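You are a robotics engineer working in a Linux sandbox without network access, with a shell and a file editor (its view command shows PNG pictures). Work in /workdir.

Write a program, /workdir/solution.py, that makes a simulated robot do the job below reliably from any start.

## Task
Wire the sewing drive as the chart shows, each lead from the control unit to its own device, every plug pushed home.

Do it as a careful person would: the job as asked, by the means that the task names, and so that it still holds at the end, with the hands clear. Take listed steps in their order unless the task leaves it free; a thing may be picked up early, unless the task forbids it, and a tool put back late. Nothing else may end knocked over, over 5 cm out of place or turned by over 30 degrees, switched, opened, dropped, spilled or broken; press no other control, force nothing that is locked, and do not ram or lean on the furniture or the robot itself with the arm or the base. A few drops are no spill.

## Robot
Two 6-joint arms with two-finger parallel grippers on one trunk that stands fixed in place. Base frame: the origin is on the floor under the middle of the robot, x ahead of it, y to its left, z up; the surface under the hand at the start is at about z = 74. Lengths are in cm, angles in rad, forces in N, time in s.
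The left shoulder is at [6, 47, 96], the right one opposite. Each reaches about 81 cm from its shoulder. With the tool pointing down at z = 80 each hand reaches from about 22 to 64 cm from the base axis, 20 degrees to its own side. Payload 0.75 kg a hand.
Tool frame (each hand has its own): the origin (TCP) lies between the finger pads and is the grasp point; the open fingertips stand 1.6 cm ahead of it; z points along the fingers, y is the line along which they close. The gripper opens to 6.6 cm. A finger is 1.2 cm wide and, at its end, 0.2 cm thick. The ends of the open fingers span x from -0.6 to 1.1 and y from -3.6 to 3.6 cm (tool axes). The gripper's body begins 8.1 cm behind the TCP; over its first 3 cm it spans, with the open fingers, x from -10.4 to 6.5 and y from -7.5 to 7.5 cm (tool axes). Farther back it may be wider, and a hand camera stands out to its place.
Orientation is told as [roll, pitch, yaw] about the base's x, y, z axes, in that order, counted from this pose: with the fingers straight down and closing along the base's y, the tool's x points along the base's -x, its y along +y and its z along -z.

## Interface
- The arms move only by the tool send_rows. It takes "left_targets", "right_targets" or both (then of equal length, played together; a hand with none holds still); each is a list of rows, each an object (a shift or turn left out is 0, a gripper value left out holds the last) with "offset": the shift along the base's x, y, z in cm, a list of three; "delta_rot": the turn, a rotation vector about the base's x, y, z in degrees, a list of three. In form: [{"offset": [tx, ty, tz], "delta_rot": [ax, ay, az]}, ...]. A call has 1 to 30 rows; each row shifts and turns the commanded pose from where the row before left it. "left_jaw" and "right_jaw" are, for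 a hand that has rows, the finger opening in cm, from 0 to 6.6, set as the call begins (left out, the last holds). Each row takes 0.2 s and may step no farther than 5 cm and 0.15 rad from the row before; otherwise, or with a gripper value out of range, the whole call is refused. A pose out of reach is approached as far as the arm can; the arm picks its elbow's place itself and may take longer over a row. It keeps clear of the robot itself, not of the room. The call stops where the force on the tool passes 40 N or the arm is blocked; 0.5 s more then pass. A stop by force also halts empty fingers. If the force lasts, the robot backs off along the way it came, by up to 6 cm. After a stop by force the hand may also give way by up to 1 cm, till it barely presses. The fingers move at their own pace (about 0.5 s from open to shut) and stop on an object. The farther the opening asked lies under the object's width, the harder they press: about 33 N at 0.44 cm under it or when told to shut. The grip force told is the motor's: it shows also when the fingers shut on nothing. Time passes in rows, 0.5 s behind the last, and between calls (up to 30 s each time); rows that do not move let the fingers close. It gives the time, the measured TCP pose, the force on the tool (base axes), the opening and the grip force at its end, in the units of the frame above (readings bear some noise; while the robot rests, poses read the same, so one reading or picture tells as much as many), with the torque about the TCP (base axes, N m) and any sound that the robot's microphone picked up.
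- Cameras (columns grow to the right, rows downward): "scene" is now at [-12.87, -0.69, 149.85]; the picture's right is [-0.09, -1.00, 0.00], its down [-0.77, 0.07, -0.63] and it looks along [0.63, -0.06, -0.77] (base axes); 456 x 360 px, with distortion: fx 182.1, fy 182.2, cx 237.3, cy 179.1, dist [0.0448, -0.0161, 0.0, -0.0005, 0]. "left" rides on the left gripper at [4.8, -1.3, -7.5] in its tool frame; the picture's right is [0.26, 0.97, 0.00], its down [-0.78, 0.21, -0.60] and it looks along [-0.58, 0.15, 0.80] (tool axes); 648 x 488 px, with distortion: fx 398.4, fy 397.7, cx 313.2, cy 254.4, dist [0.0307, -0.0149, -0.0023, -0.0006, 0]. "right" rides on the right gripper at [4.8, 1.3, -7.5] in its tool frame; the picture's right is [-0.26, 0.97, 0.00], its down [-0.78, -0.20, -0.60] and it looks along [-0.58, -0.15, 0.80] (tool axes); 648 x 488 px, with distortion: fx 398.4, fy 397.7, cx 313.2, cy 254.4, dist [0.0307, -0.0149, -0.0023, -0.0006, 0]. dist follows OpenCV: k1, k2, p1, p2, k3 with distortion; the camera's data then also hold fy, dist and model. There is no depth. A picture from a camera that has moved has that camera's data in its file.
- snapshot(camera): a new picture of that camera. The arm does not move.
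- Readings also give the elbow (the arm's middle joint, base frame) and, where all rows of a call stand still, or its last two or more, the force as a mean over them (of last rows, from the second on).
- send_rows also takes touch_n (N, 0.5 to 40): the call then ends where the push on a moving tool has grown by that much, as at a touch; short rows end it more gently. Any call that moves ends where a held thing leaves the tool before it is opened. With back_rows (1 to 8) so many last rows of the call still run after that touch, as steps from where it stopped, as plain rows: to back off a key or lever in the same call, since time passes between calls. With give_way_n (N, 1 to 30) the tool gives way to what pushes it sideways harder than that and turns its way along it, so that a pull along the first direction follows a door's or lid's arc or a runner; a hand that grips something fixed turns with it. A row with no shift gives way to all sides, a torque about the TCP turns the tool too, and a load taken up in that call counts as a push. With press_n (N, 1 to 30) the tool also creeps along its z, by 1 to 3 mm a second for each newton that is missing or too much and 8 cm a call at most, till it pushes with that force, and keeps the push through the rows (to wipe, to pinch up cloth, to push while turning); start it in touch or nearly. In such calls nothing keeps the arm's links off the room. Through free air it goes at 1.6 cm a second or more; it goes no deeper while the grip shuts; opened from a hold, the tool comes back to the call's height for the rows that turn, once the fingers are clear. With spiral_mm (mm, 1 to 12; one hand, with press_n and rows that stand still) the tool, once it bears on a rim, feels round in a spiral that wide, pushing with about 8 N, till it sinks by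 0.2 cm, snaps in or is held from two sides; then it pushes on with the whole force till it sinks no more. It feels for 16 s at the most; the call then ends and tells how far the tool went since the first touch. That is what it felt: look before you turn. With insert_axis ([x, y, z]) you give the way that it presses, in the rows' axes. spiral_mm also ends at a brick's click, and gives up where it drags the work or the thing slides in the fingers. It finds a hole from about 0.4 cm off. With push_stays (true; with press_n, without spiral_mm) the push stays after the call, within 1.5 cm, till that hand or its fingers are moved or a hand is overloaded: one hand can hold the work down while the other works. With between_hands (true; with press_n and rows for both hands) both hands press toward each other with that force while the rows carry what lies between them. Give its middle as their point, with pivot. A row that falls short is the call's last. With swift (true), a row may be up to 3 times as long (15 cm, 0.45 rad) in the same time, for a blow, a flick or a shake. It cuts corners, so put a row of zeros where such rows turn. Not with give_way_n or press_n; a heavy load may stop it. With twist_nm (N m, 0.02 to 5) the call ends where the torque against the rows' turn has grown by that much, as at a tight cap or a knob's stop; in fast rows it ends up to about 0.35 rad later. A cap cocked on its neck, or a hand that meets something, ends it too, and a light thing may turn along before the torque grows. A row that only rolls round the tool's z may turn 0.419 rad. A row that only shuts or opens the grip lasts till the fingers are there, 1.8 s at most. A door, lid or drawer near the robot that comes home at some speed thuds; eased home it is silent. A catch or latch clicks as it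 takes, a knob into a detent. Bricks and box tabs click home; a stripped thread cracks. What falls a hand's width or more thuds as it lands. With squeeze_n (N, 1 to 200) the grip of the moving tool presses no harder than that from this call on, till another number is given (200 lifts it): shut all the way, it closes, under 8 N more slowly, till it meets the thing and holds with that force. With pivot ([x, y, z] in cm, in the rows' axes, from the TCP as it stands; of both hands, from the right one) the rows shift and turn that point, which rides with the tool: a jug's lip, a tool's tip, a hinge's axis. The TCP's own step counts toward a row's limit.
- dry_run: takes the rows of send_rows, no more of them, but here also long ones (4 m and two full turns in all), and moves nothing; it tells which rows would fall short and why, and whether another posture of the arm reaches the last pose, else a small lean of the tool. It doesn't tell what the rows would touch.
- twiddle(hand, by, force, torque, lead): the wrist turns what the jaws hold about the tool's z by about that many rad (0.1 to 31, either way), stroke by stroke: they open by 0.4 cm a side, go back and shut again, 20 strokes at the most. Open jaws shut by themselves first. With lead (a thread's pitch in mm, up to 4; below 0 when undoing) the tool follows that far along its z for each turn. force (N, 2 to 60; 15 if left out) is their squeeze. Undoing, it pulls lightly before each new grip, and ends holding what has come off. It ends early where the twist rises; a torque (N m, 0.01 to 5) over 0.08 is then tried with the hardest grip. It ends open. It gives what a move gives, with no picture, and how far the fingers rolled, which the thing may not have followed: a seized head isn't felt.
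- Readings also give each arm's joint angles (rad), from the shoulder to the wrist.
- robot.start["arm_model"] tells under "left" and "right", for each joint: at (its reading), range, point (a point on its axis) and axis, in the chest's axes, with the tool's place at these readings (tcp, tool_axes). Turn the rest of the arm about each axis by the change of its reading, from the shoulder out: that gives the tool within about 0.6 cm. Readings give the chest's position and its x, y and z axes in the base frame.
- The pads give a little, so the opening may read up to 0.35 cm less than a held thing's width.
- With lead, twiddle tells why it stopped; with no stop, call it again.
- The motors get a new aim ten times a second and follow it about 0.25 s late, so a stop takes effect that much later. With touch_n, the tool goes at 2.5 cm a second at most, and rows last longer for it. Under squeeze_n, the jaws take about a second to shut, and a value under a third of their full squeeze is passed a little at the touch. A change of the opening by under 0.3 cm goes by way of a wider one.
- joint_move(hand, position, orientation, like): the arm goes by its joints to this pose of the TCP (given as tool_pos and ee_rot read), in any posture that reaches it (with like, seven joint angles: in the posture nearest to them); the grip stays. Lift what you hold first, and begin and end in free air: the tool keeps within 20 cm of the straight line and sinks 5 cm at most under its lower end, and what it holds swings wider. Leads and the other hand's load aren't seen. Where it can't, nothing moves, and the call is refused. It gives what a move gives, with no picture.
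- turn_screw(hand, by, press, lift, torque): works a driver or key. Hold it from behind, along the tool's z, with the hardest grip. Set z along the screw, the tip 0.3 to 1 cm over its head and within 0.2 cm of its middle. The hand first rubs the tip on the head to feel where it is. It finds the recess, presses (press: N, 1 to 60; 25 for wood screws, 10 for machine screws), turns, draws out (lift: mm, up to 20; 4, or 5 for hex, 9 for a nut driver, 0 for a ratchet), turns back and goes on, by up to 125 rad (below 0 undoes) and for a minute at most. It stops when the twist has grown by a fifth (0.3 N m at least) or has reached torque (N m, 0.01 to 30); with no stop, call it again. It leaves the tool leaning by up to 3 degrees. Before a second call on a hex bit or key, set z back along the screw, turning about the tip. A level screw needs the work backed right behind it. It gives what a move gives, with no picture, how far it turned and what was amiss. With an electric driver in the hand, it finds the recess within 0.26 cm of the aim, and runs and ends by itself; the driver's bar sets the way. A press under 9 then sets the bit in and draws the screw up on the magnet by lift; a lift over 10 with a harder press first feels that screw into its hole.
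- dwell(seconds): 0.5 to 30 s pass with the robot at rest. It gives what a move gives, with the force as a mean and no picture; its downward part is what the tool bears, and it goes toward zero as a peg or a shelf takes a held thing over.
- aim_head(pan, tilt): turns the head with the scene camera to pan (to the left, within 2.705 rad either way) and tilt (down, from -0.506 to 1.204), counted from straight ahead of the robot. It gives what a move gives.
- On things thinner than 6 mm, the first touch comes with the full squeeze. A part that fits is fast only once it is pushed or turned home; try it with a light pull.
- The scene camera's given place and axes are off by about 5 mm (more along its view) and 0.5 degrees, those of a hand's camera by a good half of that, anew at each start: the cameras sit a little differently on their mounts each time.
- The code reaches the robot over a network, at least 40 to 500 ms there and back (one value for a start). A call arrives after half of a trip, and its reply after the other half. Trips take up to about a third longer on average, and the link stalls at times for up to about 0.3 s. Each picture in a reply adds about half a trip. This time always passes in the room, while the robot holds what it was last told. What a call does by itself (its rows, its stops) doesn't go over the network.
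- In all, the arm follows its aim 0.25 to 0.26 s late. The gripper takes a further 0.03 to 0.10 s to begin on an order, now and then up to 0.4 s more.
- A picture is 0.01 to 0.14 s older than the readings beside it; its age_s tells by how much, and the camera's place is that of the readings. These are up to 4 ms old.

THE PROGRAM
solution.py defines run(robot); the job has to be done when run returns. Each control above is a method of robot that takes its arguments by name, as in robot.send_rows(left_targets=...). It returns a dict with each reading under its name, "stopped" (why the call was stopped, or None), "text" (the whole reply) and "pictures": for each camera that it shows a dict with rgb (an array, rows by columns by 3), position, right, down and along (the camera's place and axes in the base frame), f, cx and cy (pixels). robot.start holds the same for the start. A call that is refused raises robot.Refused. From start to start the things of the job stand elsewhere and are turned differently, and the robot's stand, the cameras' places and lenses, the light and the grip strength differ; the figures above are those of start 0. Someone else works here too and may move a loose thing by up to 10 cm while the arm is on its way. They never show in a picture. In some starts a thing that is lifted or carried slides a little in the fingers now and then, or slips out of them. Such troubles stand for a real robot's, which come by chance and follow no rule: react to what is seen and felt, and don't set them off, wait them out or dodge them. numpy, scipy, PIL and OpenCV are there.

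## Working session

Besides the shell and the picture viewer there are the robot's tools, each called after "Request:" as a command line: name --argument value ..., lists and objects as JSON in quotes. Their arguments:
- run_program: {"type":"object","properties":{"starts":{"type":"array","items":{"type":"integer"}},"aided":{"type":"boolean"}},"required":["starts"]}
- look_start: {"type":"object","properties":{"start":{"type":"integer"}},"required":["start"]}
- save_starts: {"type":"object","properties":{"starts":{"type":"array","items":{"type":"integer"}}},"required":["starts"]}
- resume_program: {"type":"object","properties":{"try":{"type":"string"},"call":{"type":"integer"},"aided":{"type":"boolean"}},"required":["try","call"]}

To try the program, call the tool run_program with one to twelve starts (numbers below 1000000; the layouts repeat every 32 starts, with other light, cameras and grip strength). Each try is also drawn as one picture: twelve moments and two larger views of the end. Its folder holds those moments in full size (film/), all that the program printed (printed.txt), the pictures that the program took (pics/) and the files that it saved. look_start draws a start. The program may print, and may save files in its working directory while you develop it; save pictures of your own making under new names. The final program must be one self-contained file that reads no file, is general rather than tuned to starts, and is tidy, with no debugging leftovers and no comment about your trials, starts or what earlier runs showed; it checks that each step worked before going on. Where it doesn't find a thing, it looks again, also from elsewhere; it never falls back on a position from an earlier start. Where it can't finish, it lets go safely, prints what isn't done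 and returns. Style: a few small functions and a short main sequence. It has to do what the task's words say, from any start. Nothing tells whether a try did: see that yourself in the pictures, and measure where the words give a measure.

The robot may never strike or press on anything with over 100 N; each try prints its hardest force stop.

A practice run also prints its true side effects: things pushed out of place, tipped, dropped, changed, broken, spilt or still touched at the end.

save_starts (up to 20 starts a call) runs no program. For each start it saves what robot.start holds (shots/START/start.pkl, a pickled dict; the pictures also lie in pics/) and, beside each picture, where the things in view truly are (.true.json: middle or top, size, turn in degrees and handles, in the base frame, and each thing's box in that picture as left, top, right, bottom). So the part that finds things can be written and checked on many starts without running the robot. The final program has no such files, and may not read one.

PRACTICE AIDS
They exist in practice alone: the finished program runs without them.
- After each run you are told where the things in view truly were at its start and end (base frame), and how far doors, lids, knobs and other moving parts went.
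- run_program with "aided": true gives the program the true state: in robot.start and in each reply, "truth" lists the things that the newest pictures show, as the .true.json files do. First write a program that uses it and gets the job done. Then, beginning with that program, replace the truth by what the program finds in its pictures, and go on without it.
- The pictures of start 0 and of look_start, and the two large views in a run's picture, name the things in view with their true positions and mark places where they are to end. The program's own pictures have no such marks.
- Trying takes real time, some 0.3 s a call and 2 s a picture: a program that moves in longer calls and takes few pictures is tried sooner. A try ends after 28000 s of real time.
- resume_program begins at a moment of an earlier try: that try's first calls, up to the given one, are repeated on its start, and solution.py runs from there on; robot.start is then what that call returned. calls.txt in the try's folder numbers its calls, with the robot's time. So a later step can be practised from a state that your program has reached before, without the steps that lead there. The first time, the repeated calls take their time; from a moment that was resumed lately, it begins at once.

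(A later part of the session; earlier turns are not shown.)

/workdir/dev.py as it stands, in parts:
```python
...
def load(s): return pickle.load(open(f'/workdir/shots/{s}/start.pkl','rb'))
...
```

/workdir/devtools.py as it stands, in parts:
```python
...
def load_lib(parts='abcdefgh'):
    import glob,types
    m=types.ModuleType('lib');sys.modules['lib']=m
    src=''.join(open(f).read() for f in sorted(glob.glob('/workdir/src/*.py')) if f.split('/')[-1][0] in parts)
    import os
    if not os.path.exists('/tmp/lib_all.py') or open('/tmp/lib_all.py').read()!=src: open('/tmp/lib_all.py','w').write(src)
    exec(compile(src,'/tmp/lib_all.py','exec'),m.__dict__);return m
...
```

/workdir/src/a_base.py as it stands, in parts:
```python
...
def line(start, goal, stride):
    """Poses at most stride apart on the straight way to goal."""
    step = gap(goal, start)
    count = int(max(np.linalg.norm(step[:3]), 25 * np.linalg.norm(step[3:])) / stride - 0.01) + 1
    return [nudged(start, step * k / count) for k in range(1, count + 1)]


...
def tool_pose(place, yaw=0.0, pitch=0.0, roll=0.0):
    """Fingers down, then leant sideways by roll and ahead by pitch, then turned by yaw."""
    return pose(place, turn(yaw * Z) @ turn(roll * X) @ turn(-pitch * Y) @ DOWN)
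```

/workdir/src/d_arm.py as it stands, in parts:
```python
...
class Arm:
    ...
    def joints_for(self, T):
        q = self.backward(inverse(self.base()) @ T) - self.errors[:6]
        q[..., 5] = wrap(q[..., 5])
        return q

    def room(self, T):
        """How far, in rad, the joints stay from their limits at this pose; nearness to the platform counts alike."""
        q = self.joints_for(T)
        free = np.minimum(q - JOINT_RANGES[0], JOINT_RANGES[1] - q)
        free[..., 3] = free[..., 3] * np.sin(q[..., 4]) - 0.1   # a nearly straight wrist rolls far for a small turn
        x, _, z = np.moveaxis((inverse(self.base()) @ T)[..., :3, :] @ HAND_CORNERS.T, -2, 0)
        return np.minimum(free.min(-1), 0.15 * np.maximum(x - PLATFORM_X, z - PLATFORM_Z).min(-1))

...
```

```bash
cd /workdir && cat src/f_plan.py
```

```text
# ---------------------------------------------------------------- choosing what to do

# A grasp pinches a plug that far along it, the hand slanting toward the plug's boot by slant and leaning round its
# axis by lean; hold is the tool's pose in the plug's level frame. An edgewise grasp is on a plug that lies on its
# narrow side. A plain grasp serves for plugging in; crossed tells of a cable over the plug ahead of the fingers.
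Grasp = namedtuple("Grasp", "cost arm plug along slant backward hold lean edgewise opening plain crossed")
# A job takes a plug to a socket or to a spot on the table. With a landing, the whole lead is first hoisted clear of
# the others, and its other plug is laid down there. With a relay, the plug is handed to the other arm on the way.
Job = namedtuple("Job", "cost grasp socket spot landing relay", defaults=[None] * 5)
# The other arm's grasp, and the plug's pose as it takes it.
Relay = namedtuple("Relay", "grasp meeting")
NO_JOB = Job(np.inf)
PITCHES = np.radians([-30, -15, 0, 10, 20, 28, 35, 40])
ROLLS = np.radians([0, -12, 12, -22, 22, -32, 32])
ALONGS = {-0.1: 0.0, -0.55: 0.3, 0.35: 0.8, -0.95: 1.0, 0.9: 1.5, -2.35: 3.0, 3.0: 3.0}   # with their costs
GIVING, TAKING = 0.9, -0.8   # where along a plug the two hands of a relay hold it
FINGER_GAP = 0.55
THIN = 0.35   # half the width of a plug's boot or tip
CABLE_LENGTH = 42.0
HANG = 47.0   # a lead that hangs from this height clears the table, but for its plug's tip
TOW, TRAIL = 8.0, 24.0   # how far its other plug is towed when it is laid down, and how far behind the hand
DETOUR = 7.0   # the cost of putting a plug down on the way
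HOPELESS = 25.0
NO_LOAD = np.zeros((0, 3))


def clearance(tool, opening, leads, load=NO_LOAD):
    """The least distance of the hand and its load from what stands on the bench and from plugs that are home."""
    finger = FINGER_POINTS + opening / 2 * Y
    body = apply(tool, HAND)
    points = np.r_[body, apply(tool, np.r_[finger, finger * [1, -1, 1], load])]
    seated = [((-3.6, y - lead.shape.half_width, SOCKET_Z - 0.7), (0, y + lead.shape.half_width, SOCKET_Z + 0.7))
              for lead in leads.values() for y in lead.home]
    boxes = np.array(FIXTURES + seated, float)
    boxes = boxes[((boxes[:, 0] < points.max(0) + 2) & (boxes[:, 1] > points.min(0) - 2)).all(1)]
    near = points[points[:, 0] > -6, None]
    outside = np.maximum(np.maximum(boxes[:, 0] - near, near - boxes[:, 1]), 0)
    return min(np.sqrt((outside ** 2).sum(-1).min(initial=4.0)), body[:, 2].min() - 1.2, points[:, 2].min() + 0.4)


def pinch(along, pitch, backward, reach):
    """The tool's pose in a level plug's frame, its fingers ending just short of that far under the plug's axis."""
    height = 0.17 + 1.65 * np.cos(pitch) + 0.62 * abs(np.sin(pitch)) - reach
    ahead = along + height * np.tan(pitch) * (1 if backward else -1)
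    return tool_pose((ahead, 0, height), np.pi * backward, pitch)


def leaning(lean):
    return pose(axes=turn(lean * X))


def drawn_back(tools, distance):
    return tools @ pose(-distance * Z)


def ways_to_lean(shape, frame, askew, on_body):
    """Ways to lean the hand, with their costs, for a plug that is rolled askew from resting on a face.

    The closing fingers square up a body that is a little askew. Next to the drive, the hand may lean away from it.
    """
    lean = np.clip(askew - np.clip(askew, -0.2, 0.2), -0.45, 0.45)
    aways = np.sign(frame[0, 1]) * np.array([0, 0.22, 0.44] if frame[0, 3] > -7 else [0])
    return [(lean + away, 6 * abs(away) + 3 * abs(lean)) for away in aways
            if shape.round or not on_body or abs(lean + away - askew) < 0.35]


def cable_cost(cables, frame, shape, along, inner):
    """The cost of the cables round a grasp, and whether one crosses the plug ahead of the fingers."""
    pads = (along - 0.85, along + 0.85)
    crossed = covered(cables, frame, (along, BODY_END + shape.tip + 0.5), (0, shape.half_width + 0.5)) > 0.4
    hooked = covered(np.float32(cables > 1), frame, (-BODY_END - 2, pads[1]), (0, shape.half_width + 1)) > 0.5
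    under_pads = covered(cables, frame, pads, (inner + 0.15, inner + FINGER_GAP + 0.5))
    return 6 * under_pads + 4 * covered(cables, frame, pads, (0, inner)) + 2 * crossed + 3 * hooked, crossed


def ways_to_grasp(arm, plug, table, failed):
    """Grasps on the body, the boot or the tip."""
    shape, frame, (cables, others) = table.leads[plug.colour].shape, upright(plug.pose), table.crowd(plug)
    roll = roll_of(plug.pose, shape)
    edgewise = abs(roll) > np.pi / 4
    askew = roll - edgewise * np.sign(roll) * np.pi / 2
    half_width, half_height = (shape.half_height, shape.half_width) if edgewise else shape[:2]
    tried = [g for g in failed if g.plug.colour == plug.colour and apart(g.plug.pose, plug.pose) < 2.5]
    for along in [a for a in ALONGS if a < BODY_END + shape.tip - 1]:
        inner = THIN if abs(along) > BODY_END else half_width
        hindrance, crossed = cable_cost(cables, frame, shape, along, inner)
        for lean, cost in ways_to_lean(shape, frame, askew, abs(along) < BODY_END):
            reach = axis_height(shape, roll) - (inner + FINGER_GAP + 0.1) * abs(np.sin(lean))
            cost += ALONGS[along] + hindrance + 6 * ramp(plug.score, 0.7, 0.45)
            for pitch, backward in product(PITCHES, (False, True)) if reach > 0.3 else ():
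                hold = pinch(along, pitch, backward, min(reach, half_height))
                slant = tilt_of(plug.pose) + (-pitch if backward else pitch)
                room, overhang = arm.room(frame @ leaning(lean) @ hold), -2.2 * np.sin(slant)
                if room > 0.02 and (along > -BODY_END or overhang < 0.1):
                    fingers = (along - 0.8 + min(overhang, 0), along + 0.8 + max(overhang, 0))
                    extra = 12 * covered(others, frame, fingers, (inner + 0.15, inner + FINGER_GAP + 0.5))
                    extra += 4 * ramp(room, 0.3, 0) + 1.5 * abs(pitch - 0.4)
                    extra += sum(1 + 2 * (g.along == along) + (g.slant == slant) + (g.arm is arm) for g in tried)
                    plain = not (backward or edgewise) and reach > 0.45 and 0 <= slant < 0.75 and -1 < along < 0.5
                    yield Grasp(cost + extra, arm, plug, along, slant, backward, hold, lean, edgewise,
                                2 * (inner + FINGER_GAP), plain, crossed)


def way_into(arm, lead, y, hold, leads, margin, rolls=ROLLS):
    """The cost of seating a plug that is held like this, and its roll in the socket; None if it can't be done."""
    ways, opening = [], 2 * lead.shape.half_width + 0.6
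    for roll in rolls if lead.shape.round else [0]:
        tool = home_pose(y, roll) @ hold
        approach = [shifted(tool, (x, 0, z)) for x, z in product((0, -lead.shape.tip - 4.5), (0, 3))]
        room = arm.room(np.array(approach)).min()
        if room > margin - 0.1:
            ways.append((4 * ramp(room, 0.45, 0) + abs(roll), roll))
    stretch = lead.shape.tip * ramp(np.linalg.norm((apply(arm.base(), arm.shoulder) - y * Y)[:2]), 58, 72)
    for cost, roll in sorted(ways):
        tool = home_pose(y, roll) @ hold
        if min(clearance(shifted(tool, up * Z), opening, leads) for up in (0, 3)) > 0.1 + margin:
            return cost + stretch, roll
    return None


def true_hold(hold, lying):
    """A hold in the frame of the plug itself, which may have lain tilted."""
    return pose(axes=turn(-tilt_of(lying) * Y)) @ hold


def way_down(spots, grasp):
    """The tool's poses for letting a plug go at these spots, the way it lay before."""
    return spots @ pose((0.3 + 0.3 * grasp.edgewise + 2 * abs(tilt_of(grasp.plug.pose))) * Z) @ grasp.hold


def way_to_hoist(arm, shape, hold, edgewise, start, landing):
    """Three poses of the tool: the held lead hangs over start, then beyond the landing, then its other plug lies there.

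    The held plug points upward as far as can be, since a cable keeps a sharp bend. A flat plug comes to lie flat if
    the held one's broad way lies across the landing.
    """
    facing = heading(landing) + np.pi / 2 * edgewise
    yaws = [facing + np.pi, facing] + ([0, 0.5, -0.5, 1, -1] if shape.round else [])
    places = np.array([start, apply(landing, (BODY_END + shape.tip + TOW) * X), apply(landing, -TRAIL * X)])
    places[:, 2] = HANG + shape.tip, HANG + shape.tip, 27
    leans = np.array([[tool_pose((0, 0, 0), yaw, pitch) for pitch in np.radians(range(20, 96, 15))] for yaw in yaws])
    tools = np.array([pose(place) @ leans for place in places]) @ pose(-apply(inverse(hold), -5 * X))
    upward = np.minimum(tools[..., 2, :3] @ hold[0, :3], [[[1]], [[1]], [[0.5]]])
    merit = 10 * np.minimum(arm.room(tools), 0.25) + upward
    best = merit.max(2).min(0).argmax()
    return tools[range(3), best, merit[:, best].argmax(1)]


def giving_pose(meetings, taker, hold):
    """The pose of the tool that holds a plug edgewise while the taker's fingers go onto its narrow sides."""
    return meetings @ leaning(taker.side * np.pi / 2) @ hold


def landings_around(x, y, shape, margin):
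    """Where a lead's other plug can be laid down, this far from the table's edge, while the held one goes to x, y.

    With them come their costs for lying so near that much of the cable is slack.
    """
    spots = np.array([pose((px, py, shape.half_height), turn((np.arctan2(py - y, px - x) + askew) * Z))
                      for px, py, askew in product((-19, -17, -14.5, -12, -10), range(-48, 49, 2), (0, 0.5, -0.5))
                      if 12 < np.hypot(px - x, py - y) < 34])
    ahead, behind_ = (spots[:, 0, 3] + length * spots[:, 0, 0] for length in (BODY_END + shape.tip + TOW, -TRAIL))
    spots = spots[(np.maximum(ahead, behind_) < -5) & (ahead > TABLE_EDGE_X + margin) & (behind_ > TABLE_EDGE_X + 2)]
    return spots, 4 * ramp(np.linalg.norm(spots[:, :2, 3] - (x, y), axis=1), 20, 12)


def winding(arm, plugs, backward, y):
    """In turns, the wrist's angle at these plugs less the angle through which a cable from socket y curves to them.

    Where a move changes this, it twists the cable, which then coils up or rolls its plug over.
    """
    away = plugs[..., :3, 3] - apply(arm.base(), arm.shoulder)
    waist, yaw = np.arctan2(away[..., 1], away[..., 0]), heading(plugs)
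    curve = np.pi + 1.5 * np.arctan2(y - plugs[..., 1, 3], -plugs[..., 0, 3])
    return (waist + wrap(yaw + np.pi * backward - waist) - curve - wrap(yaw - curve)) / (2 * np.pi)


def burial(lead, plug):
    """The harm in finishing a lead while another's plug lies within its loop, the more the nearer to the drive."""
    half, (x, y) = np.ptp(lead.sockets) / 2, plug.pose[:2, 3]
    depth = np.sqrt(2 * (CABLE_LENGTH / np.pi) ** 2 - half ** 2)
    within = ramp(np.hypot(min(x + 4, 0) / depth, (y - np.mean(lead.sockets)) / (half + 1)), 1.3, 0.9)
    return within * (2 + 6 * ramp(x, -12, -5))


class Planner:
    """Finds the cheapest next job. Leads are wired one after the other, so that each lies over the earlier ones."""

    def __init__(self, arms, table):
        self.arms, self.table, self.leads = arms, table, table.leads
        self.failed, self.known = [], {}
        self.in_hand = None   # the lead that was moved last, and so lies on top

    def begun(self):
        return [lead for lead in self.leads.values() if len(lead.home) == 1]

    def next_job(self):
        """A job for a plug on the table. Costs after the grasp count little, since they are due in any order."""
        self.known, best, least = {}, NO_JOB, np.inf
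        for lead, delay in sorted(self.delays().items(), key=lambda item: item[1]):
            job = self.job_for(lead) if delay < least else NO_JOB
            if job is not NO_JOB and delay + 0.7 * job.grasp.cost + 0.3 * job.cost < least:
                best, least = job, delay + 0.7 * job.grasp.cost + 0.3 * job.cost
        return best

    def job_for(self, lead):
        """Straight into a socket, or else by way of the other hand or of a better spot."""
        best, choices = NO_JOB, [self.grasps(plug) for plug in self.table.loose(lead)]
        for grasps in choices:
            best = self.direct_job(grasps, lead.empty_sockets(), not lead.home, best)
        for grasps in choices:
            best = self.staging_job(grasps, self.relay_job(grasps, best) if lead.home or lead is self.in_hand else best)
        return best

    def grasps_in_socket(self, plug):
        self.known = {}
        return [g for g in self.grasps(plug) if g.plain and not g.lean and self.fits(g)]

    def job_for_ajar(self, plug, y):
        job = self.direct_job(self.grasps_in_socket(plug), [y], False, NO_JOB)
        return job._replace(cost=job.cost + 2 * self.leads[plug.colour].setbacks)

    def job_afresh(self, lead, y):
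        """Pulls a lead's plug out of socket y, to hoist the lead by it."""
        grasps = self.grasps_in_socket(Plug(lead.colour, home_pose(y), 1.0))
        return self.staging_job(grasps, self.direct_job(grasps, lead.sockets, True, NO_JOB))

    def delays(self):
        """The leads that may be taken next, each with the cost of doing so."""
        if self.begun():
            return dict.fromkeys(self.begun(), 0)
        leads = [lead for lead in self.leads.values() if not lead.home]
        harm = {(a, b): sum(burial(a, plug) for plug in self.table.loose(b)) for a, b in permutations(leads, 2)}
        orders = {order: sum(harm[pair] for pair in combinations(order, 2)) for order in permutations(leads)}
        least = {lead: min(cost for order, cost in orders.items() if order[0] is lead) for lead in leads}
        return {lead: least[lead] + 8 * (lead is not self.in_hand) + lead.setbacks for lead in leads}

    def grasps(self, plug):
        grasps = [g for arm in self.arms for g in ways_to_grasp(arm, plug, self.table, self.failed)]
        return sorted(grasps, key=lambda g: g.cost)

    def other(self, arm):
        return self.arms[arm is self.arms[0]]

    def fits(self, grasp):
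        tool = upright(grasp.plug.pose) @ leaning(grasp.lean) @ grasp.hold
        return clearance(tool, grasp.opening, self.leads) > (0.35 if grasp.plain else 0.2)

    def socket_cost(self, arm, lead, y, along, slant):
        """The cost of seating a plug with this grasp; it is higher where a slightly different hold would not do."""
        def way(ahead, steeper, margin):
            hold = pinch(along + ahead, slant - steeper, False, lead.shape.half_height)
            return way_into(arm, lead, y, hold, self.leads, margin)

        key = (arm, y, along, slant)
            planned = way(0, 0, 0.15)
            self.known[key] = planned[0] + 1.5 * (not (way(0.35, 0.05, 0) and way(0, -0.07, 0))) if planned else np.inf

    def entry_cost(self, arm, lead, sockets, slant, hoist):
        """The least cost of seating a plug that is grasped at this slant in one of these sockets."""
        cost = min(self.socket_cost(arm, lead, y, a, slant) + ALONGS[a] for y, a in product(sockets, (-0.1, -0.55)))
        if hoist and cost < HOPELESS:
            return min(self.socket_cost(arm, lead, y, -0.55, slant) + self.landing_on_the_way(arm, lead, y)[0]
                       for y in sockets)
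        return cost

    def onward_cost(self, lead, spots, sockets, hoist):
        """The cost of taking a plug from each of these spots, where it may lie askew, to one of these sockets."""
        spots = np.array([spots @ pose(axes=turn(askew * Z)) for askew in (0, 0.5, -0.5)])
        costs = np.full(spots.shape[:-2], HOPELESS)
        for arm, pitch in product(self.arms, PITCHES[2:]):
            entry = self.entry_cost(arm, lead, sockets, pitch, hoist)
            if entry < HOPELESS:
                room = arm.room(spots @ pinch(-0.1, pitch, False, lead.shape.half_height))
                taking = 4 * ramp(room, 0.35, 0.05) + 1.5 * abs(pitch - 0.4) + HOPELESS * (room < 0.05)
                costs = np.minimum(costs, entry + taking)
        return np.average(costs, axis=0, weights=(3, 1, 1))

    def crowd_cost(self, spots, shape, but, scatter):
        """What lies under and next to a plug that comes down at each of these spots, give or take the scatter."""
        crowd = np.maximum(*self.table.crowd(but))
        crowd = cv2.GaussianBlur(crowd, (0, 0), sigmaX=1.6 * scatter / CELL, sigmaY=scatter / CELL)
        under = covered(crowd, spots, (-2.2, 2 + shape.tip), (0.2, 1), 0.4)
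        return (under + covered(crowd, spots, (-1.8, 1.8), (1, 2.6), 0.4)) * (1.5 if shape.round else 2.0)

    def best_landing(self, arm, lead, spots, costs, edgewise):
        """The cheapest of these landings that the arm can serve, with its cost; those already used cost more."""
        shape, best = lead.shape, (np.inf, None)
        costs = costs + self.crowd_cost(spots, shape, lead, 1.6) + 0.2 * np.maximum(np.abs(spots[:, 0, 3] + 14) - 3, 0)
        costs += sum(3 * ramp(np.linalg.norm(spots[:, :3, 3] - old[:3, 3], axis=1), 10, 4) for old in lead.landings)
        hold = pinch(-0.1, 0.4, False, shape.half_height)
        for cost, spot in zip(np.sort(costs), spots[np.argsort(costs)]):
            if cost < best[0]:
                room = arm.room(way_to_hoist(arm, shape, hold, edgewise, spot[:3, 3], spot)).min()
                if room > 0.05 and cost + 3 * ramp(room, 0.25, 0.05) < best[0]:
                    best = (cost + 3 * ramp(room, 0.25, 0.05), spot)
        return best

    def landing_on_the_way(self, arm, lead, y):
        """The cost and the landing for a lead on the way to socket y; best on the side of its other socket."""
        if (arm, y) not in self.known:
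            (spots, costs), other = landings_around(-9, y, lead.shape, 7.5), sum(lead.sockets) - y
            costs += np.minimum(self.onward_cost(lead, spots, [other], False), DETOUR + (2 if lead.shape.round else 6))
            costs += 3 * ((spots[:, 1, 3] - y) * (other - y) < 0)
            self.known[arm, y] = self.best_landing(arm, lead, spots, costs, False)
        return self.known[arm, y]

    def landing_behind(self, grasp, spot):
        """The cost and the landing for a lead whose held plug is put down at this spot; best with a straight cable."""
        lead = self.leads[grasp.plug.colour]
        spots, costs = landings_around(*spot[:2, 3], lead.shape, 10)
        bend = ramp(spots[:, :3, 0] @ spot[:3, 0], -1, 1) ** 2 * (2 if lead.shape.round else 8)
        return self.best_landing(grasp.arm, lead, spots, 2 * costs + bend, grasp.edgewise)

    def direct_job(self, grasps, sockets, hoist, best):
        for g, y in product(grasps, sockets):
            lead, landing = self.leads[g.plug.colour], None
            if g.cost < best.cost and g.plain:
                cost = g.cost + self.socket_cost(g.arm, lead, y, g.along, g.slant)
                if hoist and cost < best.cost:
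                    extra, landing = self.landing_on_the_way(g.arm, lead, y)
                    cost += extra
                if cost < best.cost and self.fits(g):
                    best = Job(cost, g, y, landing=landing)
        return best

    def spots_for(self, plug, ys, hoist):
        """Level poses on the table, and what each costs as a stop on this plug's way to a socket."""
        lead = self.leads[plug.colour]
        spots = np.array([pose((x, y, lead.shape.half_height), turn(yaw * Z))
                          for x, y, yaw in product(np.arange(-18, -8, 1.5), ys, np.arange(12) * np.pi / 6)])
        cost = self.onward_cost(lead, spots, lead.empty_sockets(), not lead.home)
        cost += self.crowd_cost(spots, lead.shape, lead if hoist else plug, 0.4)
        if abs(roll_of(plug.pose, lead.shape)) > np.pi / 4:
            cost += self.giving_cost(lead, spots)
        if not hoist:
            cost += self.slack_cost(plug, spots)
        return spots, cost + 0.03 * np.linalg.norm(spots[:, :3, 3] - plug.pose[:3, 3], axis=1)

    def giving_cost(self, lead, spots):
        """How awkward each of these spots is for the hand that is to pass an edgewise plug on."""
        givers = [self.other(arm) for arm, y in product(self.arms, lead.empty_sockets()) if self.taking(arm, lead, y)]
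        holds = [pinch(GIVING, pitch, pitch > 0, 1) for pitch in (-0.35, 0.35, 0.6)]
        room = np.max([arm.room(spots @ hold) for arm, hold in product(givers or self.arms, holds)], 0)
        return 8 * ramp(room, 0.35, 0.05)

    def slack_cost(self, plug, spots):
        """For a cable that is nearly taut, or that has to bend back, with its plug at each of these spots."""
        lead = self.leads[plug.colour]
        ends = [p.pose for p in self.table.loose(lead) if p is not plug]
        ends += [shifted(home_pose(y), -5 * X) for y in lead.home] + [plug.pose @ pose(-15 * X)]
        cable = spots[:, :3, 3] - ends[0][:3, 3]
        slack = CABLE_LENGTH - np.linalg.norm(cable, axis=1)
        taut = np.maximum(5 - slack, 0) + len(lead.home) * 0.06 * np.maximum(18 - slack, 0) ** 2
        return taut + 1.5 * (1 - (spots[:, :3, 0] * unit(cable)).sum(1))

    def twist_cost(self, grasp, spots):
        """For the turns that a begun lead is twisted by at each of these spots, and after going on from there."""
        lead = self.leads[grasp.plug.colour]
        if not lead.home:
            return 0
        (first,), (y,) = lead.home, lead.empty_sockets()
        arm = min(self.arms, key=lambda arm: min(self.socket_cost(arm, lead, y, -0.55, pitch) for pitch in PITCHES[2:]))
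        before, there = [winding(grasp.arm, T, grasp.backward, first) for T in (grasp.plug.pose, spots)]
        onward = winding(arm, home_pose(y), False, first) - winding(arm, spots, False, first)
        return 2.5 * (np.abs(there - before) + np.abs(there - before + onward))

    def best_spot(self, grasp, spots, costs, limit):
        """The cheapest spot under the limit at which a plug can be let go, with its cost."""
        tools = way_down(spots, grasp)
        costs = costs + self.twist_cost(grasp, spots) + 2 * HOPELESS * ramp(grasp.arm.room(tools), 0.15, 0.0)
        for k in np.argsort(costs)[:80]:
            if costs[k] < limit and clearance(tools[k], 3, self.leads) > 0.35:
                return costs[k], spots[k]
        return np.inf, None

    def taking(self, arm, lead, y):
        """The slants, with their costs, at which an arm can take a plug from the other hand to socket y."""
        costs = {slant: self.socket_cost(arm, lead, y, TAKING, slant) for slant in PITCHES[3:]}
        return {slant: cost for slant, cost in costs.items() if cost < HOPELESS}

    def best_meeting(self, given, taken):
        """The cost and the plug's pose for handing it from the one grasp to the other."""
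        giver, taker, lead = given.arm, taken.arm, self.leads[given.plug.colour]
        ways = product((-19, -15), range(-15, 16, 5), np.arange(-1.2, 1.3, 0.4), (0.5, 0.8, 1.05))
        meetings = np.array([pose((x, giver.base()[1, 3] + y, 11), turn(yaw * Z) @ turn(-taker.side * lean * X))
                             for x, y, yaw, lean in ways])
        tools = [(giver, giving_pose(meetings, taker, true_hold(given.hold, given.plug.pose))),
                 (taker, meetings @ taken.hold)]
        room = np.min([arm.room(drawn_back(T, back)) for (arm, T), back in product(tools, (0, 9))], 0)
        costs = 4 * ramp(room, 0.5, 0.1) + HOPELESS * (room < 0.1) + 0.5 * np.abs(heading(meetings))
        for y in lead.home:
            costs += np.maximum(np.linalg.norm(meetings[:, :3, 3] - (-4, y, SOCKET_Z), axis=1) - 25, 0)
        for k in np.argsort(costs)[:20]:
            if min(clearance(T[k], 3, self.leads) for _, T in tools) > 1.9:
                return costs[k], meetings[k]
        return np.inf, None

    def relay_job(self, grasps, best):
        """A job that hands a plug which lies on its narrow side to the other arm, and has that plug it in."""
        for g in [g for g in grasps if g.edgewise and g.along == GIVING and g.slant < -0.1]:
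            taker, lead = self.other(g.arm), self.leads[g.plug.colour]
            ways = [(g.cost + DETOUR + cost + 8 * ramp(slant - g.slant, 1.0, 0.5), y, slant)
                    for y in lead.empty_sockets()
                    for slant, cost in self.taking(taker, lead, y).items() if slant - g.slant > 0.55]
            if ways and min(ways)[0] < best.cost and self.fits(g):
                cost, y, slant = min(ways)
                taken = Grasp(0, taker, g.plug._replace(pose=upright(g.plug.pose)), TAKING, slant, False,
                              pinch(TAKING, slant, False, lead.shape.half_height + 0.15), 0, False,
                              2 * (lead.shape.half_width + FINGER_GAP), True, False)
                extra, meeting = self.best_meeting(g, taken)
                if cost + extra < best.cost:
                    best = Job(cost + extra, g, y, relay=Relay(taken, meeting))
        return best

    def staging_job(self, grasps, best):
        """A job that takes a plug to where the other arm or another grasp can go on with it."""
        postures = {}
        for g in grasps:
            posture = g.arm, g.slant, g.backward, g.lean
            if g.cost + DETOUR < best.cost and posture not in postures and self.fits(g):
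                postures[posture] = g
        if postures:
            plug, lead = grasps[0].plug, self.leads[grasps[0].plug.colour]
            spots, costs = self.spots_for(plug, self.arms[0].base()[1, 3] + np.arange(-24, 25, 2), not lead.home)
        for g in postures.values():
            # A hoist folds the cable under a backward grasp, and twists it if the plug ends up facing the landing.
            harm = 4 * g.backward + ramp(spots[:, 1, 0] * g.arm.side, 0.3, 0.9)
            harm *= 0 if lead.home else 1 if lead.shape.round else 2.5
            cost, spot = self.best_spot(g, spots, g.cost + costs + harm + DETOUR + 2 * lead.setbacks, best.cost)
            extra, landing = (0, None) if lead.home or spot is None else self.landing_behind(g, spot)
            if cost + extra / 2 < best.cost:
                best = Job(cost + extra / 2, g, spot=spot, landing=landing)
        return best

    def refuge(self, grasp, held):
        """A spot near a held plug at which it can be let go."""
        ys = np.clip(held[1, 3], -38, 38) + np.arange(-10, 11, 2)
        spots, costs = self.spots_for(grasp.plug._replace(pose=held), ys, False)
        spot = self.best_spot(grasp, spots, costs, np.inf)[1]
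        return spots[costs.argmin()] if spot is None else spot
```

```bash
cd /workdir && grep -h "TEXT" runs/029*/out.txt runs/030*/out.txt runs/031*/out.txt | cut -c1-260; grep -h TROUBLE runs/029*/out.txt runs/030*/out.txt runs/031*/out.txt | sed -E 's/^[0-9]+ //; s/(yellow|green|white|red|blue)/C/; s/roll.*//' | cut -c1-100 | sort | uniq -c | sort -rn; cat t55.py
```

```text
537    TEXT heard: thud | stopped in row 13 (left hand): the held thing left the tool; the commanded pose is now the measured one
576    TEXT stopped in row 16 (right hand): the force on the tool passed its limit at 40 N (the readings are from after the stop); the commanded pose is now the measured one
488    TEXT stopped in row 11 (right hand): the force on the tool passed its limit at 41 N (the readings are from after the stop); the commanded pose is now the measured one
521    TEXT stopped in row 15 (right hand): the force on the tool passed its limit at 40 N (the readings are from after the stop); the commanded pose is now the measured one
442    TEXT heard: thud | stopped in row 12 (left hand): the held thing left the tool; the commanded pose is now the measured one
568    TEXT stopped in row 10 (left hand): the held thing left the tool; the commanded pose is now the measured one
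583    TEXT heard: pop, pop
754    TEXT heard: pop
428    TEXT stopped in row 1 (left hand): the force on the tool passed its limit at 40 N (the readings are from after the stop); the commanded pose is now the measured one
368    TEXT stopped in row 1 (left hand): the force on the tool passed its limit at 40 N (the readings are from after the stop); the commanded pose is now the measured one
369    TEXT stopped in row 2 (left hand): the force on the tool passed its limit at 40 N (the readings are from after the stop); the commanded pose is now the measured one
311    TEXT stopped in row 1 (left hand): the force on the tool passed its limit at 40 N (the readings are from after the stop); the commanded pose is now the measured one
312    TEXT stopped in row 2 (left hand): the force on the tool passed its limit at 40 N (the readings are from after the stop); the commanded pose is now the measured one
692    TEXT heard: pop
310    TEXT right hand out of reach, approached as far as the arm can: row 1 (row 1: joint 2 at its end (1 is at the shoulder); short by 0.7 cm and 0.017 rad)
568    TEXT heard: thud | stopped in row 5 (right hand): the held thing left the tool; the commanded pose is now the measured one
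598    TEXT stopped in row 6 (right hand): the force on the tool passed its limit at 40 N (the readings are from after the stop); the commanded pose is now the measured one
459    TEXT left hand out of reach, approached as far as the arm can: row 2 (row 2: the arm can't take that pose from this posture; short by 3.1 cm and 0.017 rad)
     20 TROUBLE replan 
     11 TROUBLE the fingers did not close squarely on the C plug alone
      7 TROUBLE the C plug sits too awkwardly in the fingers
      3 TROUBLE the C plug is no longer where it was seen
      3 TROUBLE reversed C (-7.0 17.6 0.7 yaw 130) 0.00 1.00
      2 TROUBLE reversed C (-6.4 -20.8 0.8 yaw 130) 0.00 1.00
      2 TROUBLE reversed C (-19.5 12.8 0.7 yaw 70) 0.00 1.00
      2 TROUBLE reversed C (-17.1 5.1 0.8 yaw -80) 0.00 1.00
      2 TROUBLE reversed C (-10.9 8.1 0.7 yaw 70) 0.00 1.00
      2 TROUBLE reversed C (-10.2 15.3 0.7 yaw 130) 0.00 1.00
      1 TROUBLE the right arm fell short: stopped in row 6 (right hand): the force on the tool passed its li
      1 TROUBLE the right arm fell short: stopped in row 5 (right hand): the held thing left the tool; the c
      1 TROUBLE the right arm fell short: stopped in row 16 (right hand): the force on the tool passed its l
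      1 TROUBLE the right arm fell short: stopped in row 15 (right hand): the force on the tool passed its l
      1 TROUBLE the right arm fell short: stopped in row 11 (right hand): the force on the tool passed its l
      1 TROUBLE the right arm fell short: out of reach
      1 TROUBLE the left arm fell short: stopped in row 13 (left hand): the held thing left the tool; the co
      1 TROUBLE the left arm fell short: stopped in row 12 (left hand): the held thing left the tool; the co
      1 TROUBLE the left arm fell short: stopped in row 10 (left hand): the held thing left the tool; the co
      1 TROUBLE the left arm fell short: out of reach
      1 TROUBLE the C plug is not seen between the fingers as it should be
      1 TROUBLE the C plug has slipped out of the fingers
      1 TROUBLE reversed C (-7.8 -42.6 0.8 yaw 109) 0.00 1.00
      1 TROUBLE reversed C (-6.4 -33.7 0.8 yaw 80) 0.00 1.00
      1 TROUBLE reversed C (-6.1 -38.1 0.8 yaw 90) 0.00 1.00
      1 TROUBLE reversed C (-6.0 6.5 0.8 yaw -130) 0.00 1.00
      1 TROUBLE reversed C (-5.8 6.6 0.8 yaw -130) 0.00 1.00
      1 TROUBLE reversed C (-19.6 0.3 0.8 yaw -120) 0.00 1.00
      1 TROUBLE reversed C (-19.5 12.8 0.7 yaw 80) 0.00 1.00
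      1 TROUBLE reversed C (-18.4 1.4 0.8 yaw -60) 0.00 1.00
      1 TROUBLE reversed C (-16.9 8.0 0.8 yaw -80) 0.00 1.00
      1 TROUBLE reversed C (-16.9 7.8 0.8 yaw -80) 0.00 1.00
      1 TROUBLE reversed C (-16.9 -2.8 0.8 yaw -149) 0.00 1.00
      1 TROUBLE reversed C (-16.6 8.9 0.8 yaw -90) 0.00 1.00
      1 TROUBLE reversed C (-16.5 -1.6 0.8 yaw -120) 0.00 1.00
      1 TROUBLE reversed C (-16.0 10.8 0.7 yaw 70) 0.00 1.00
      1 TROUBLE reversed C (-15.7 -3.0 0.8 yaw -109) 0.00 1.00
      1 TROUBLE reversed C (-15.3 1.8 0.8 yaw -80) 0.00 1.00
      1 TROUBLE reversed C (-13.8 5.6 0.8 yaw -80) 0.00 1.00
      1 TROUBLE reversed C (-13.6 -4.3 0.8 yaw -50) 0.00 1.00
      1 TROUBLE reversed C (-12.9 7.4 0.7 yaw 70) 0.00 1.00
      1 TROUBLE reversed C (-12.9 14.4 0.7 yaw 80) 0.00 1.00
      1 TROUBLE reversed C (-12.4 -4.6 0.8 yaw -120) 0.00 1.00
      1 TROUBLE reversed C (-12.4 -35.5 0.8 yaw 80) 0.00 1.00
      1 TROUBLE reversed C (-11.7 2.0 0.8 yaw -90) 0.00 1.00
      1 TROUBLE reversed C (-11.2 4.5 0.8 yaw -80) 0.00 1.00
      1 TROUBLE reversed C (-11.2 -28.8 0.8 yaw 80) 0.00 1.00
      1 TROUBLE reversed C (-11.2 -28.6 0.8 yaw 80) 0.00 1.00
      1 TROUBLE reversed C (-10.3 0.3 0.8 yaw -80) 0.00 1.00
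      1 TROUBLE reversed C (-10.0 15.3 0.7 yaw 130) 0.00 1.00
      1 TROUBLE outside the right arm fell short: something holds it back
import glob,collections
for d in sorted(glob.glob('runs/02[7-9]_start*/')+glob.glob('runs/030*/')):
    W=collections.defaultdict(list)
    for l in open(d+'out.txt'):
        w=l.split()
        if ' JOB ' in l: job=w;edge=' edge ' in l
        if len(w)>2 and w[1]=='width':
            k='boot' if abs(float(job[8]))>1.5 else 'edge' if edge else 'flat' if job[3] in('red','blue') else 'round'
            W[k].append(int(round(100*float(w[2]))))
    print(d[5:-1],*['%s %s'%(k[0],' '.join(map(str,sorted(v)))) for k,v in sorted(W.items())],sep=' | ')
```

```bash
cd /workdir && sed -n 1,60p devtools.py | head -80; cat > t58.py <<'E'
from devtools import *
import glob,gzip,re
L=load_lib()
for d in sorted(glob.glob('runs/029_start*/')+glob.glob('runs/03[01]_start*/')):
    cks=sorted(glob.glob(d+'ck_*.pkl'))
    if not cks: continue
    try: p=pickle.load(gzip.open(cks[0],'rb'))
    except Exception as e: print(d,'load',e);continue
    out=[]
    for l in open(d+'out.txt'):
        if ' JOB ' in l: arm=p.arms[l.split()[2]=='right']
        if ' hoist [' in l:
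            W=[]
            for m in re.finditer(r'\(([-\d.]+) ([-\d.]+) ([-\d.]+) yaw (-?\d+)\) pitch (\d+)',l):
                x,y,z,yaw,pitch=map(float,m.groups())
                if pitch<90: yaw+=180
                W.append(L.tool_pose((x,y,z),np.radians(yaw),np.radians(pitch)))
            r=[arm.room(np.array(L.line(a,b,2))).min() for a,b in zip(W,W[1:])]
            q=[np.abs(np.diff(arm.joints_for(np.array([a]+L.line(a,b,2))),axis=0)).max() for a,b in zip(W,W[1:])]
            out.append('%s%.2f/%.2f/%.2f q%.2f'%(arm.name[0],arm.room(np.array(W)).min(),*r,max(q))+('*' if min(r)<0 else ''))
    print(d[5:-1],' | '.join(out))
E
python t58.py
```

```text
import sys,pickle,numpy as np,cv2,time
np.set_printoptions(precision=2,suppress=True,linewidth=220)
def load_lib(parts='abcdefgh'):
    import glob,types
    m=types.ModuleType('lib');sys.modules['lib']=m
    src=''.join(open(f).read() for f in sorted(glob.glob('/workdir/src/*.py')) if f.split('/')[-1][0] in parts)
    import os
    if not os.path.exists('/tmp/lib_all.py') or open('/tmp/lib_all.py').read()!=src: open('/tmp/lib_all.py','w').write(src)
    exec(compile(src,'/tmp/lib_all.py','exec'),m.__dict__);return m
class Spy:
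    """records calls and the newest truth"""
    def __init__(s,robot,n=0): s.r=robot;s.start=robot.start;s.Refused=robot.Refused;s.n=n;s.truth=robot.start.get('truth');s.pic=None
    def __getattr__(s,k):
        if k.startswith('__'): raise AttributeError(k)
        def f(**a):
            s.n+=1;r=getattr(s.r,k)(**a)
            odd=[l for l in r.get('text','').split('\n') if l.strip() and not l.startswith(('left_','right_','chest','t:','head pan','stops so far','heard: snap')) and 'joints allow' not in l]
            if odd and k=='send_rows':
                log(s.n,'   TEXT',' | '.join(odd)[:400])
            if r.get('truth'): s.truth=r['truth']
            if r.get('pictures'): s.pic=list(r['pictures'].values())[0]
            return r
        return f
    def __reduce__(s): return (int,(s.n,))
_out=None
def log(*a):
    global _out
    if _out is None: _out=open('out.txt','w')
    print(*a,file=_out,flush=True)
def true_plugs(truth,o,name):
    out=[]
    for t in truth or []:
        if t['name']==name+' plug': out.append((np.array(t['centre'])-o,np.radians(t['yaw']+90),t['tilt']))
    return out
shots=[]
def install(L,robot):
    import atexit
    def look(a,tag='',name=None):
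        c0=a.camera_model(a.q)[0];v=a.look()
        log(robot.n,a.name,'LOOK',tag,v.located,'room %.2f'%a.room(a.tool()),'jump',L.gap(v.camera,c0)*[1,1,1,57,57,57],[ (t['centre'],t['yaw'],t['tilt']) for t in robot.truth or [] if t['name']==str(name)+' plug'])
        shots.append(dict(name=a.name,pic=robot.pic,camera=v.camera,mount=a.mount(),tool=a.tool(),opening=a.opening,truth=robot.truth,tag=tag,q=a.q))
        pickle.dump(shots,open('shots.pkl','wb'));return v
    def st(a,goal,tag=''):
        log(robot.n,tag,'t',a.reply['t'],'miss',L.gap(a.tool(),goal)*[1,1,1,57,57,57],'lead',L.gap(a.command,a.forward(a.q))[:3],'F',a.force,'w',a.opening,a.reply['stopped'],[l for l in a.reply['text'].split('\n') if not l.startswith(('left','right','chest','t:'))])
    return look,st
029_start65 r0.32/0.32/0.29 q0.07 | l0.26/0.42/0.26 q0.08 | l0.26/0.26/0.28 q0.08 | r0.30/0.23/0.13 q0.11 | r0.25/0.25/0.24 q0.07 | l0.23/-0.13/0.01 q0.19* | r0.36/0.18/0.04 q0.19 | l0.34/0.42/0.34 q0.09 | r0.23/0.23/0.25 q0.11
029_start66 r0.42/0.42/0.42 q0.07 | l0.27/0.29/0.25 q0.08 | r0.30/0.20/0.11 q0.21 | l0.39/0.39/0.44 q0.05 | l0.25/0.25/0.29 q0.07 | r0.21/0.23/0.32 q0.07 | l0.50/0.50/0.54 q0.05 | r0.27/0.14/0.01 q0.40 | r0.26/0.13/0.09 q0.14
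029_start68 r0.26/0.26/0.30 q0.09 | l0.37/0.37/0.43 q0.07 | l0.26/0.26/0.31 q0.06 | r0.29/0.29/0.29 q0.08 | r0.31/0.13/0.26 q0.14 | l0.25/0.16/0.11 q0.12 | l0.42/0.42/0.48 q0.06 | l0.24/0.12/0.26 q0.13 | r0.22/0.22/0.26 q0.05 | r0.20/0.20/0.37 q0.12 | r0.38/0.38/0.43 q0.05
029_start69 l0.46/0.46/0.46 q0.08 | l0.27/0.27/0.31 q0.06 | r0.17/0.22/0.26 q0.06 | r0.29/0.29/0.33 q0.06 | l0.27/0.27/0.31 q0.05 | l0.31/0.33/0.31 q0.08 | r0.25/0.17/0.14 q0.14 | r0.32/0.32/0.19 q0.09 | l0.29/0.15/0.04 q0.31 | r0.32/0.16/0.32 q0.11
029_start72 l0.54/0.57/0.54 q0.06 | r0.40/0.40/0.45 q0.06 | l0.25/0.25/0.30 q0.06 | l0.23/0.19/0.09 q0.24 | l0.26/0.28/0.13 q0.10 | l0.25/0.25/0.27 q0.08 | r0.28/0.23/0.06 q0.28 | r0.33/0.22/0.08 q0.37
029_start73 l0.27/0.26/0.22 q0.08 | r0.58/0.58/0.62 q0.06 | r0.23/0.28/0.40 q0.08 | l0.24/0.19/0.12 q0.13 | r0.28/-0.02/0.00 q0.19* | r0.17/0.17/0.30 q0.13 | r0.26/-0.15/0.04 q0.20*
029_start78 l0.26/0.30/0.26 q0.11 | r0.28/0.44/0.25 q0.07 | r0.25/0.18/0.33 q0.11 | r0.26/0.06/0.12 q0.11 | l0.26/0.22/0.25 q0.12 | r0.45/0.45/0.52 q0.07 | r0.09/0.09/0.16 q0.08 | r0.21/0.31/0.21 q0.07 | l0.29/0.29/0.31 q0.09
029_start79 r0.28/0.28/0.06 q0.12 | r0.22/0.19/0.26 q0.20 | l0.12/0.12/0.25 q0.14 | r0.27/-0.08/0.10 q0.27* | r0.25/0.14/0.22 q0.14 | l0.24/0.24/0.29 q0.07 | r0.54/0.61/0.52 q0.08 | l0.39/0.19/0.27 q0.18 | r0.29/0.53/0.22 q0.07
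030_start64 r0.54/0.58/0.49 q0.06 | l0.21/0.21/0.25 q0.06 | r0.54/0.54/0.59 q0.06 | r0.23/0.22/0.23 q0.10 | l0.28/0.27/0.28 q0.09 | r0.45/0.45/0.52 q0.07 | r0.26/0.30/0.35 q0.07 | l0.25/0.25/0.30 q0.11
030_start67 l0.35/0.49/0.35 q0.07 | r0.12/0.16/0.21 q0.07 | r0.45/0.43/0.44 q0.06 | l0.27/0.27/0.32 q0.07 | r0.33/0.33/0.38 q0.07 | l0.29/0.29/0.37 q0.11 | r0.26/0.11/0.09 q0.15 | l0.25/0.25/0.26 q0.10 | r0.28/0.28/0.19 q0.10
030_start70 l0.30/0.38/0.30 q0.09 | r0.45/0.45/0.50 q0.06 | r0.26/0.24/0.29 q0.14 | l0.41/0.41/0.47 q0.07 | r0.26/0.27/0.26 q0.11 | r0.28/0.28/0.31 q0.09 | l0.47/0.47/0.51 q0.06 | l0.27/0.26/0.27 q0.11 | r0.23/0.05/-0.08 q0.55*
030_start71 l0.23/0.23/0.24 q0.07 | r0.41/0.41/0.42 q0.07 | l0.51/0.59/0.44 q0.09 | r0.45/0.51/0.55 q0.06 | r0.25/0.18/0.21 q0.09 | l0.48/0.48/0.53 q0.06 | l0.25/0.22/0.25 q0.11 | r0.24/0.07/0.06 q0.16
030_start74 r0.20/0.31/0.31 q0.15 | l0.36/0.53/0.36 q0.08 | r0.37/0.37/0.39 q0.09 | r0.25/0.23/0.36 q0.20 | l0.24/0.24/0.25 q0.13 | r0.29/0.31/0.29 q0.10 | l0.53/0.53/0.57 q0.06 | l0.25/0.22/0.28 q0.11 | r0.24/0.06/0.02 q0.21
030_start75 r0.31/0.52/0.31 q0.09 | r0.25/0.03/0.18 q0.36 | l0.34/0.02/0.17 q0.20 | l0.25/0.25/0.30 q0.08 | r0.43/0.21/0.14 q0.24 | l0.29/0.33/0.31 q0.08 | r0.25/0.25/0.30 q0.07 | l0.41/0.41/0.46 q0.08 | l0.34/0.34/0.34 q0.07 | l0.31/0.31/0.30 q0.07 | l0.28/0.20/0.25 q0.09 | l0.08/0.12/0.19 q0.06
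030_start76 l0.28/0.31/0.28 q0.11 | l0.36/0.36/0.36 q0.08 | r0.24/0.21/0.30 q0.10 | l0.30/0.27/0.20 q0.10 | r0.26/0.01/0.14 q0.21 | r0.22/0.21/0.30 q0.08 | l0.32/0.32/0.39 q0.07 | l0.41/0.40/0.47 q0.07
030_start77 r0.29/0.29/0.30 q0.08 | r0.33/0.19/0.05 q0.17 | l0.20/0.20/0.27 q0.07 | r0.21/0.28/0.25 q0.20 | l0.25/0.20/0.31 q0.11 | r0.31/0.14/0.26 q0.14 | l0.24/0.09/0.04 q0.11 | r0.34/0.17/0.25 q0.12 | l0.26/0.26/0.30 q0.07
031_start101 l0.39/0.45/0.39 q0.08 | r0.26/0.24/0.30 q0.08 | r0.25/0.26/0.27 q0.10 | l0.25/0.16/0.13 q0.18 | r0.28/0.11/0.21 q0.14 | r0.34/0.47/0.34 q0.09 | l0.26/0.21/0.30 q0.08 | l0.26/0.26/0.26 q0.08 | r0.23/0.05/-0.03 q0.26*
031_start102 l0.28/0.42/0.28 q0.10 | r0.45/0.45/0.49 q0.06 | r0.25/0.24/0.29 q0.14 | l0.36/0.36/0.43 q0.07 | r0.22/0.26/0.28 q0.11 | r0.27/0.27/0.32 q0.07 | l0.52/0.52/0.56 q0.06 | l0.27/0.26/0.27 q0.12 | r0.26/0.18/0.15 q0.15
031_start104 l0.38/0.56/0.38 q0.08 | r0.32/0.32/0.36 q0.06 | l0.24/0.24/0.29 q0.06 | r0.35/0.38/0.35 q0.09 | l0.28/0.12/0.07 q0.17 | r0.31/0.26/0.14 q0.32 | r0.25/0.29/0.35 q0.05 | l0.26/0.26/0.27 q0.07 | r0.30/0.17/0.10 q0.16
031_start106 r0.23/0.34/0.31 q0.15 | l0.36/0.53/0.36 q0.08 | l0.16/0.27/0.39 q0.11 | r0.39/0.39/0.41 q0.09 | r0.29/0.31/0.29 q0.10 | l0.09/0.12/0.24 q0.07 | r0.30/0.29/0.30 q0.11 | l0.36/0.19/0.33 q0.10 | l0.25/0.20/0.25 q0.12 | r0.23/0.04/0.01 q0.22
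031_start107 r0.30/0.52/0.30 q0.09 | l0.28/0.00/0.14 q0.20 | r0.42/0.22/0.13 q0.23 | l0.24/0.28/0.30 q0.08 | r0.25/0.46/0.25 q0.10 | l0.36/0.36/0.41 q0.09 | l0.31/0.31/0.37 q0.06 | r0.17/0.17/0.28 q0.12
031_start109 r0.26/0.26/0.26 q0.08 | r0.29/0.13/-0.05 q0.23* | l0.32/0.32/0.32 q0.10 | r0.15/0.15/0.17 q0.11 | l0.28/0.19/0.30 q0.10 | r0.24/0.24/0.16 q0.10 | l0.24/-0.11/0.04 q0.22* | r0.19/0.19/0.26 q0.09 | l0.33/0.33/0.38 q0.07
031_start110 l0.45/0.48/0.45 q0.08 | r0.08/0.10/0.22 q0.11 | r0.24/0.24/0.28 q0.09 | l0.27/0.14/0.01 q0.23 | r0.24/0.12/0.17 q0.10 | l0.26/0.22/0.26 q0.12 | r0.43/0.43/0.51 q0.07 | r0.25/0.26/0.32 q0.07 | r0.23/0.21/0.24 q0.13
031_start111 r0.28/0.28/0.07 q0.12 | r0.24/-0.10/0.02 q0.24* | r0.32/0.26/0.24 q0.09 | r0.22/0.24/0.30 q0.07 | l0.24/0.24/0.26 q0.07 | r0.27/-0.00/0.06 q0.17* | l0.27/0.27/0.29 q0.08 | r0.61/0.63/0.62 q0.06
031_start96 r0.57/0.66/0.52 q0.05 | l0.24/0.24/0.29 q0.06 | r0.54/0.54/0.60 q0.06 | r0.24/0.24/0.27 q0.08 | l0.28/0.28/0.30 q0.12 | r0.28/0.27/0.28 q0.11 | l0.24/0.24/0.22 q0.08 | r0.56/0.56/0.57 q0.06
031_start97 r0.26/0.26/0.25 q0.08 | l0.27/0.42/0.27 q0.06 | l0.26/0.26/0.28 q0.08 | r0.27/0.14/0.03 q0.16 | l0.27/0.26/0.24 q0.08 | r0.25/0.23/0.16 q0.08 | l0.26/0.04/0.09 q0.14 | r0.36/0.18/0.04 q0.19 | r0.23/0.23/0.25 q0.11 | r0.22/0.22/0.24 q0.13 | r0.23/0.23/0.25 q0.10
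031_start98 r0.44/0.44/0.44 q0.07 | l0.17/0.20/0.30 q0.07 | l0.26/0.32/0.26 q0.08 | r0.26/0.24/0.22 q0.11 | l0.31/0.31/0.35 q0.06 | r0.27/0.24/0.27 q0.10 | l0.25/-0.17/0.08 q1.73* | l0.31/0.00/0.19 q0.19 | l0.33/0.26/0.33 q0.09 | r0.28/0.10/0.10 q0.19
031_start99 l0.35/0.49/0.35 q0.07 | r0.31/0.31/0.35 q0.06 | r0.44/0.44/0.44 q0.06 | r0.24/0.25/0.31 q0.13 | l0.33/0.33/0.40 q0.07 | r0.24/-0.04/0.13 q0.55* | l0.40/0.42/0.43 q0.08 | r0.22/0.22/0.30 q0.08 | r0.44/0.45/0.44 q0.07 | l0.50/0.50/0.54 q0.06
```

```bash
cd /workdir && for d in runs/031*; do grep -B7 "did not close squarely" $d/out.txt | grep -E "JOB|hover fit|width|down" | sed -E 's/ +/ /g' | cut -c1-170 | sed "s#^#${d:9} #"; done
```

```text
start102 420 JOB left red cost 10.2 grasp 6.6 -0.10 pitch 35 lean 0.0 crossed from (-23.2 12.6 0.7 yaw 90) spot False landing (-10.0 24.0 0.7 yaw 92) to 4.20
start102 422 hover fit 0.78 [ 0.09 0.07 -0.02 -0.63 0.24 -4.15] roll 0 vs truth [-0.07 -0.09 -0.02] pitch 0.6 yaw -0.2
start102 426 down [-0.1 0.2 -0.12 0.42 0.13 -0.03]
start102 427 width 1.99
start107 418 JOB left red cost 1.5 grasp 0.6 -0.55 pitch 10 lean 0.0 from (-18.1 -6.3 0.7 yaw 10) spot False landing (-17.0 -4.0 0.7 yaw -106) to 22.50
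start107 421 hover fit 0.81 [ 0.06 0.1 -0.12 0.99 -0.1 3.83] roll 0 vs truth [-0.6 0.31 -0.12] pitch -0.3 yaw 1.9
start107 425 down [ 0.35 -0.08 0.14 -0.8 -0.06 0.39]
start107 426 width 2.02
start107 510 JOB left blue cost 29.2 grasp 12.5 0.35 pitch 40 lean 0.0 crossed from (-10.9 8.1 0.7 yaw -109) spot False landing (-17.0 18.0 0.7 yaw 85) to 0.00
start107 512 hover fit 0.91 [-0.02 -0.04 -0.02 -0. 0.33 -1.96] roll 0 vs truth [ 0.03 -0.95 -0.02] pitch -0.1 yaw 1.0
start107 516 down [ 0.1 -0.44 0.8 -0.67 -0.18 0.44]
start107 517 width 2.17
start111 334 JOB left red cost 3.3 grasp 3.3 -0.55 pitch 40 lean 0.0 from (-10.6 -5.1 0.7 yaw -60) spot False landing False to 22.50
start111 338 hover fit 0.88 [ 0.05 -0.06 -0. -0.42 0.4 -2.18] roll 0 vs truth [ 0.03 0.01 -0. ] pitch -0.2 yaw -0.2
start111 342 down [ 0.62 0.26 -0.01 -0.18 -0.03 0.58]
start111 343 width 0.68
start111 363 JOB left red cost 4.6 grasp 4.6 -0.10 pitch 40 lean 0.0 from (-10.5 -2.7 0.7 yaw -69) spot False landing False to 22.50
start111 367 hover fit 0.90 [ 0.11 -0.22 0.01 0.4 0.41 0.55] roll 0 vs truth [-0. 0.05 0.01] pitch 0.5 yaw -0.5
start111 371 down [-0.18 -0.72 1.19 -1.38 -0.94 -0.69]
start111 372 width 0.01
start97 125 JOB right red cost 16.4 grasp 6.0 -0.95 pitch -10 back lean 0.0 edge from (-22.6 4.4 1.0 yaw -100) roll -90 spot (-9.0 -3.1 0.7 yaw -90) landing False to None
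start97 129 hover fit 0.77 [ 0.03 0.02 -0.1 0.53 0.32 1.95] roll 89 vs truth [-0.07 0.07 -0.1 ] pitch 0.5 yaw 13.9
start97 133 down [ 0.5 -0.38 -0.27 -0.45 0.34 -0.29]
start97 134 width 1.91
start97 667 JOB right blue cost 11.5 grasp 8.7 -0.55 pitch 40 lean 0.0 crossed from (-23.1 15.5 0.7 yaw 100) spot False landing False to 0.00
start97 671 hover fit 0.71 [-0.16 0.06 -0.01 -1.55 -0.53 0.34] roll 0 vs truth [ 0.33 -0.05 -0.01] pitch 1.6 yaw 0.7
start97 675 down [ 0.82 0.08 0.91 0.49 -0.48 -1.52]
start97 676 width 0.00
start99 534 JOB right red cost 18.5 grasp 6.4 -2.35 pitch 35 lean 0.0 crossed from (-21.9 -19.8 0.7 yaw 90) spot (-18.0 11.9 0.7 yaw 29) landing (-17.0 -8.0 0.7 yaw -87) to None
start99 537 hover fit 0.54 [ 0.08 -0.06 -0.02 1.83 -0.45 -2.08] roll 0 vs truth [-0.11 0.07 -0.02] pitch -1.8 yaw -0.1
start99 541 down [-0.27 -0.23 -0.09 -0.26 0.11 0.25]
start99 542 width 0.18
```

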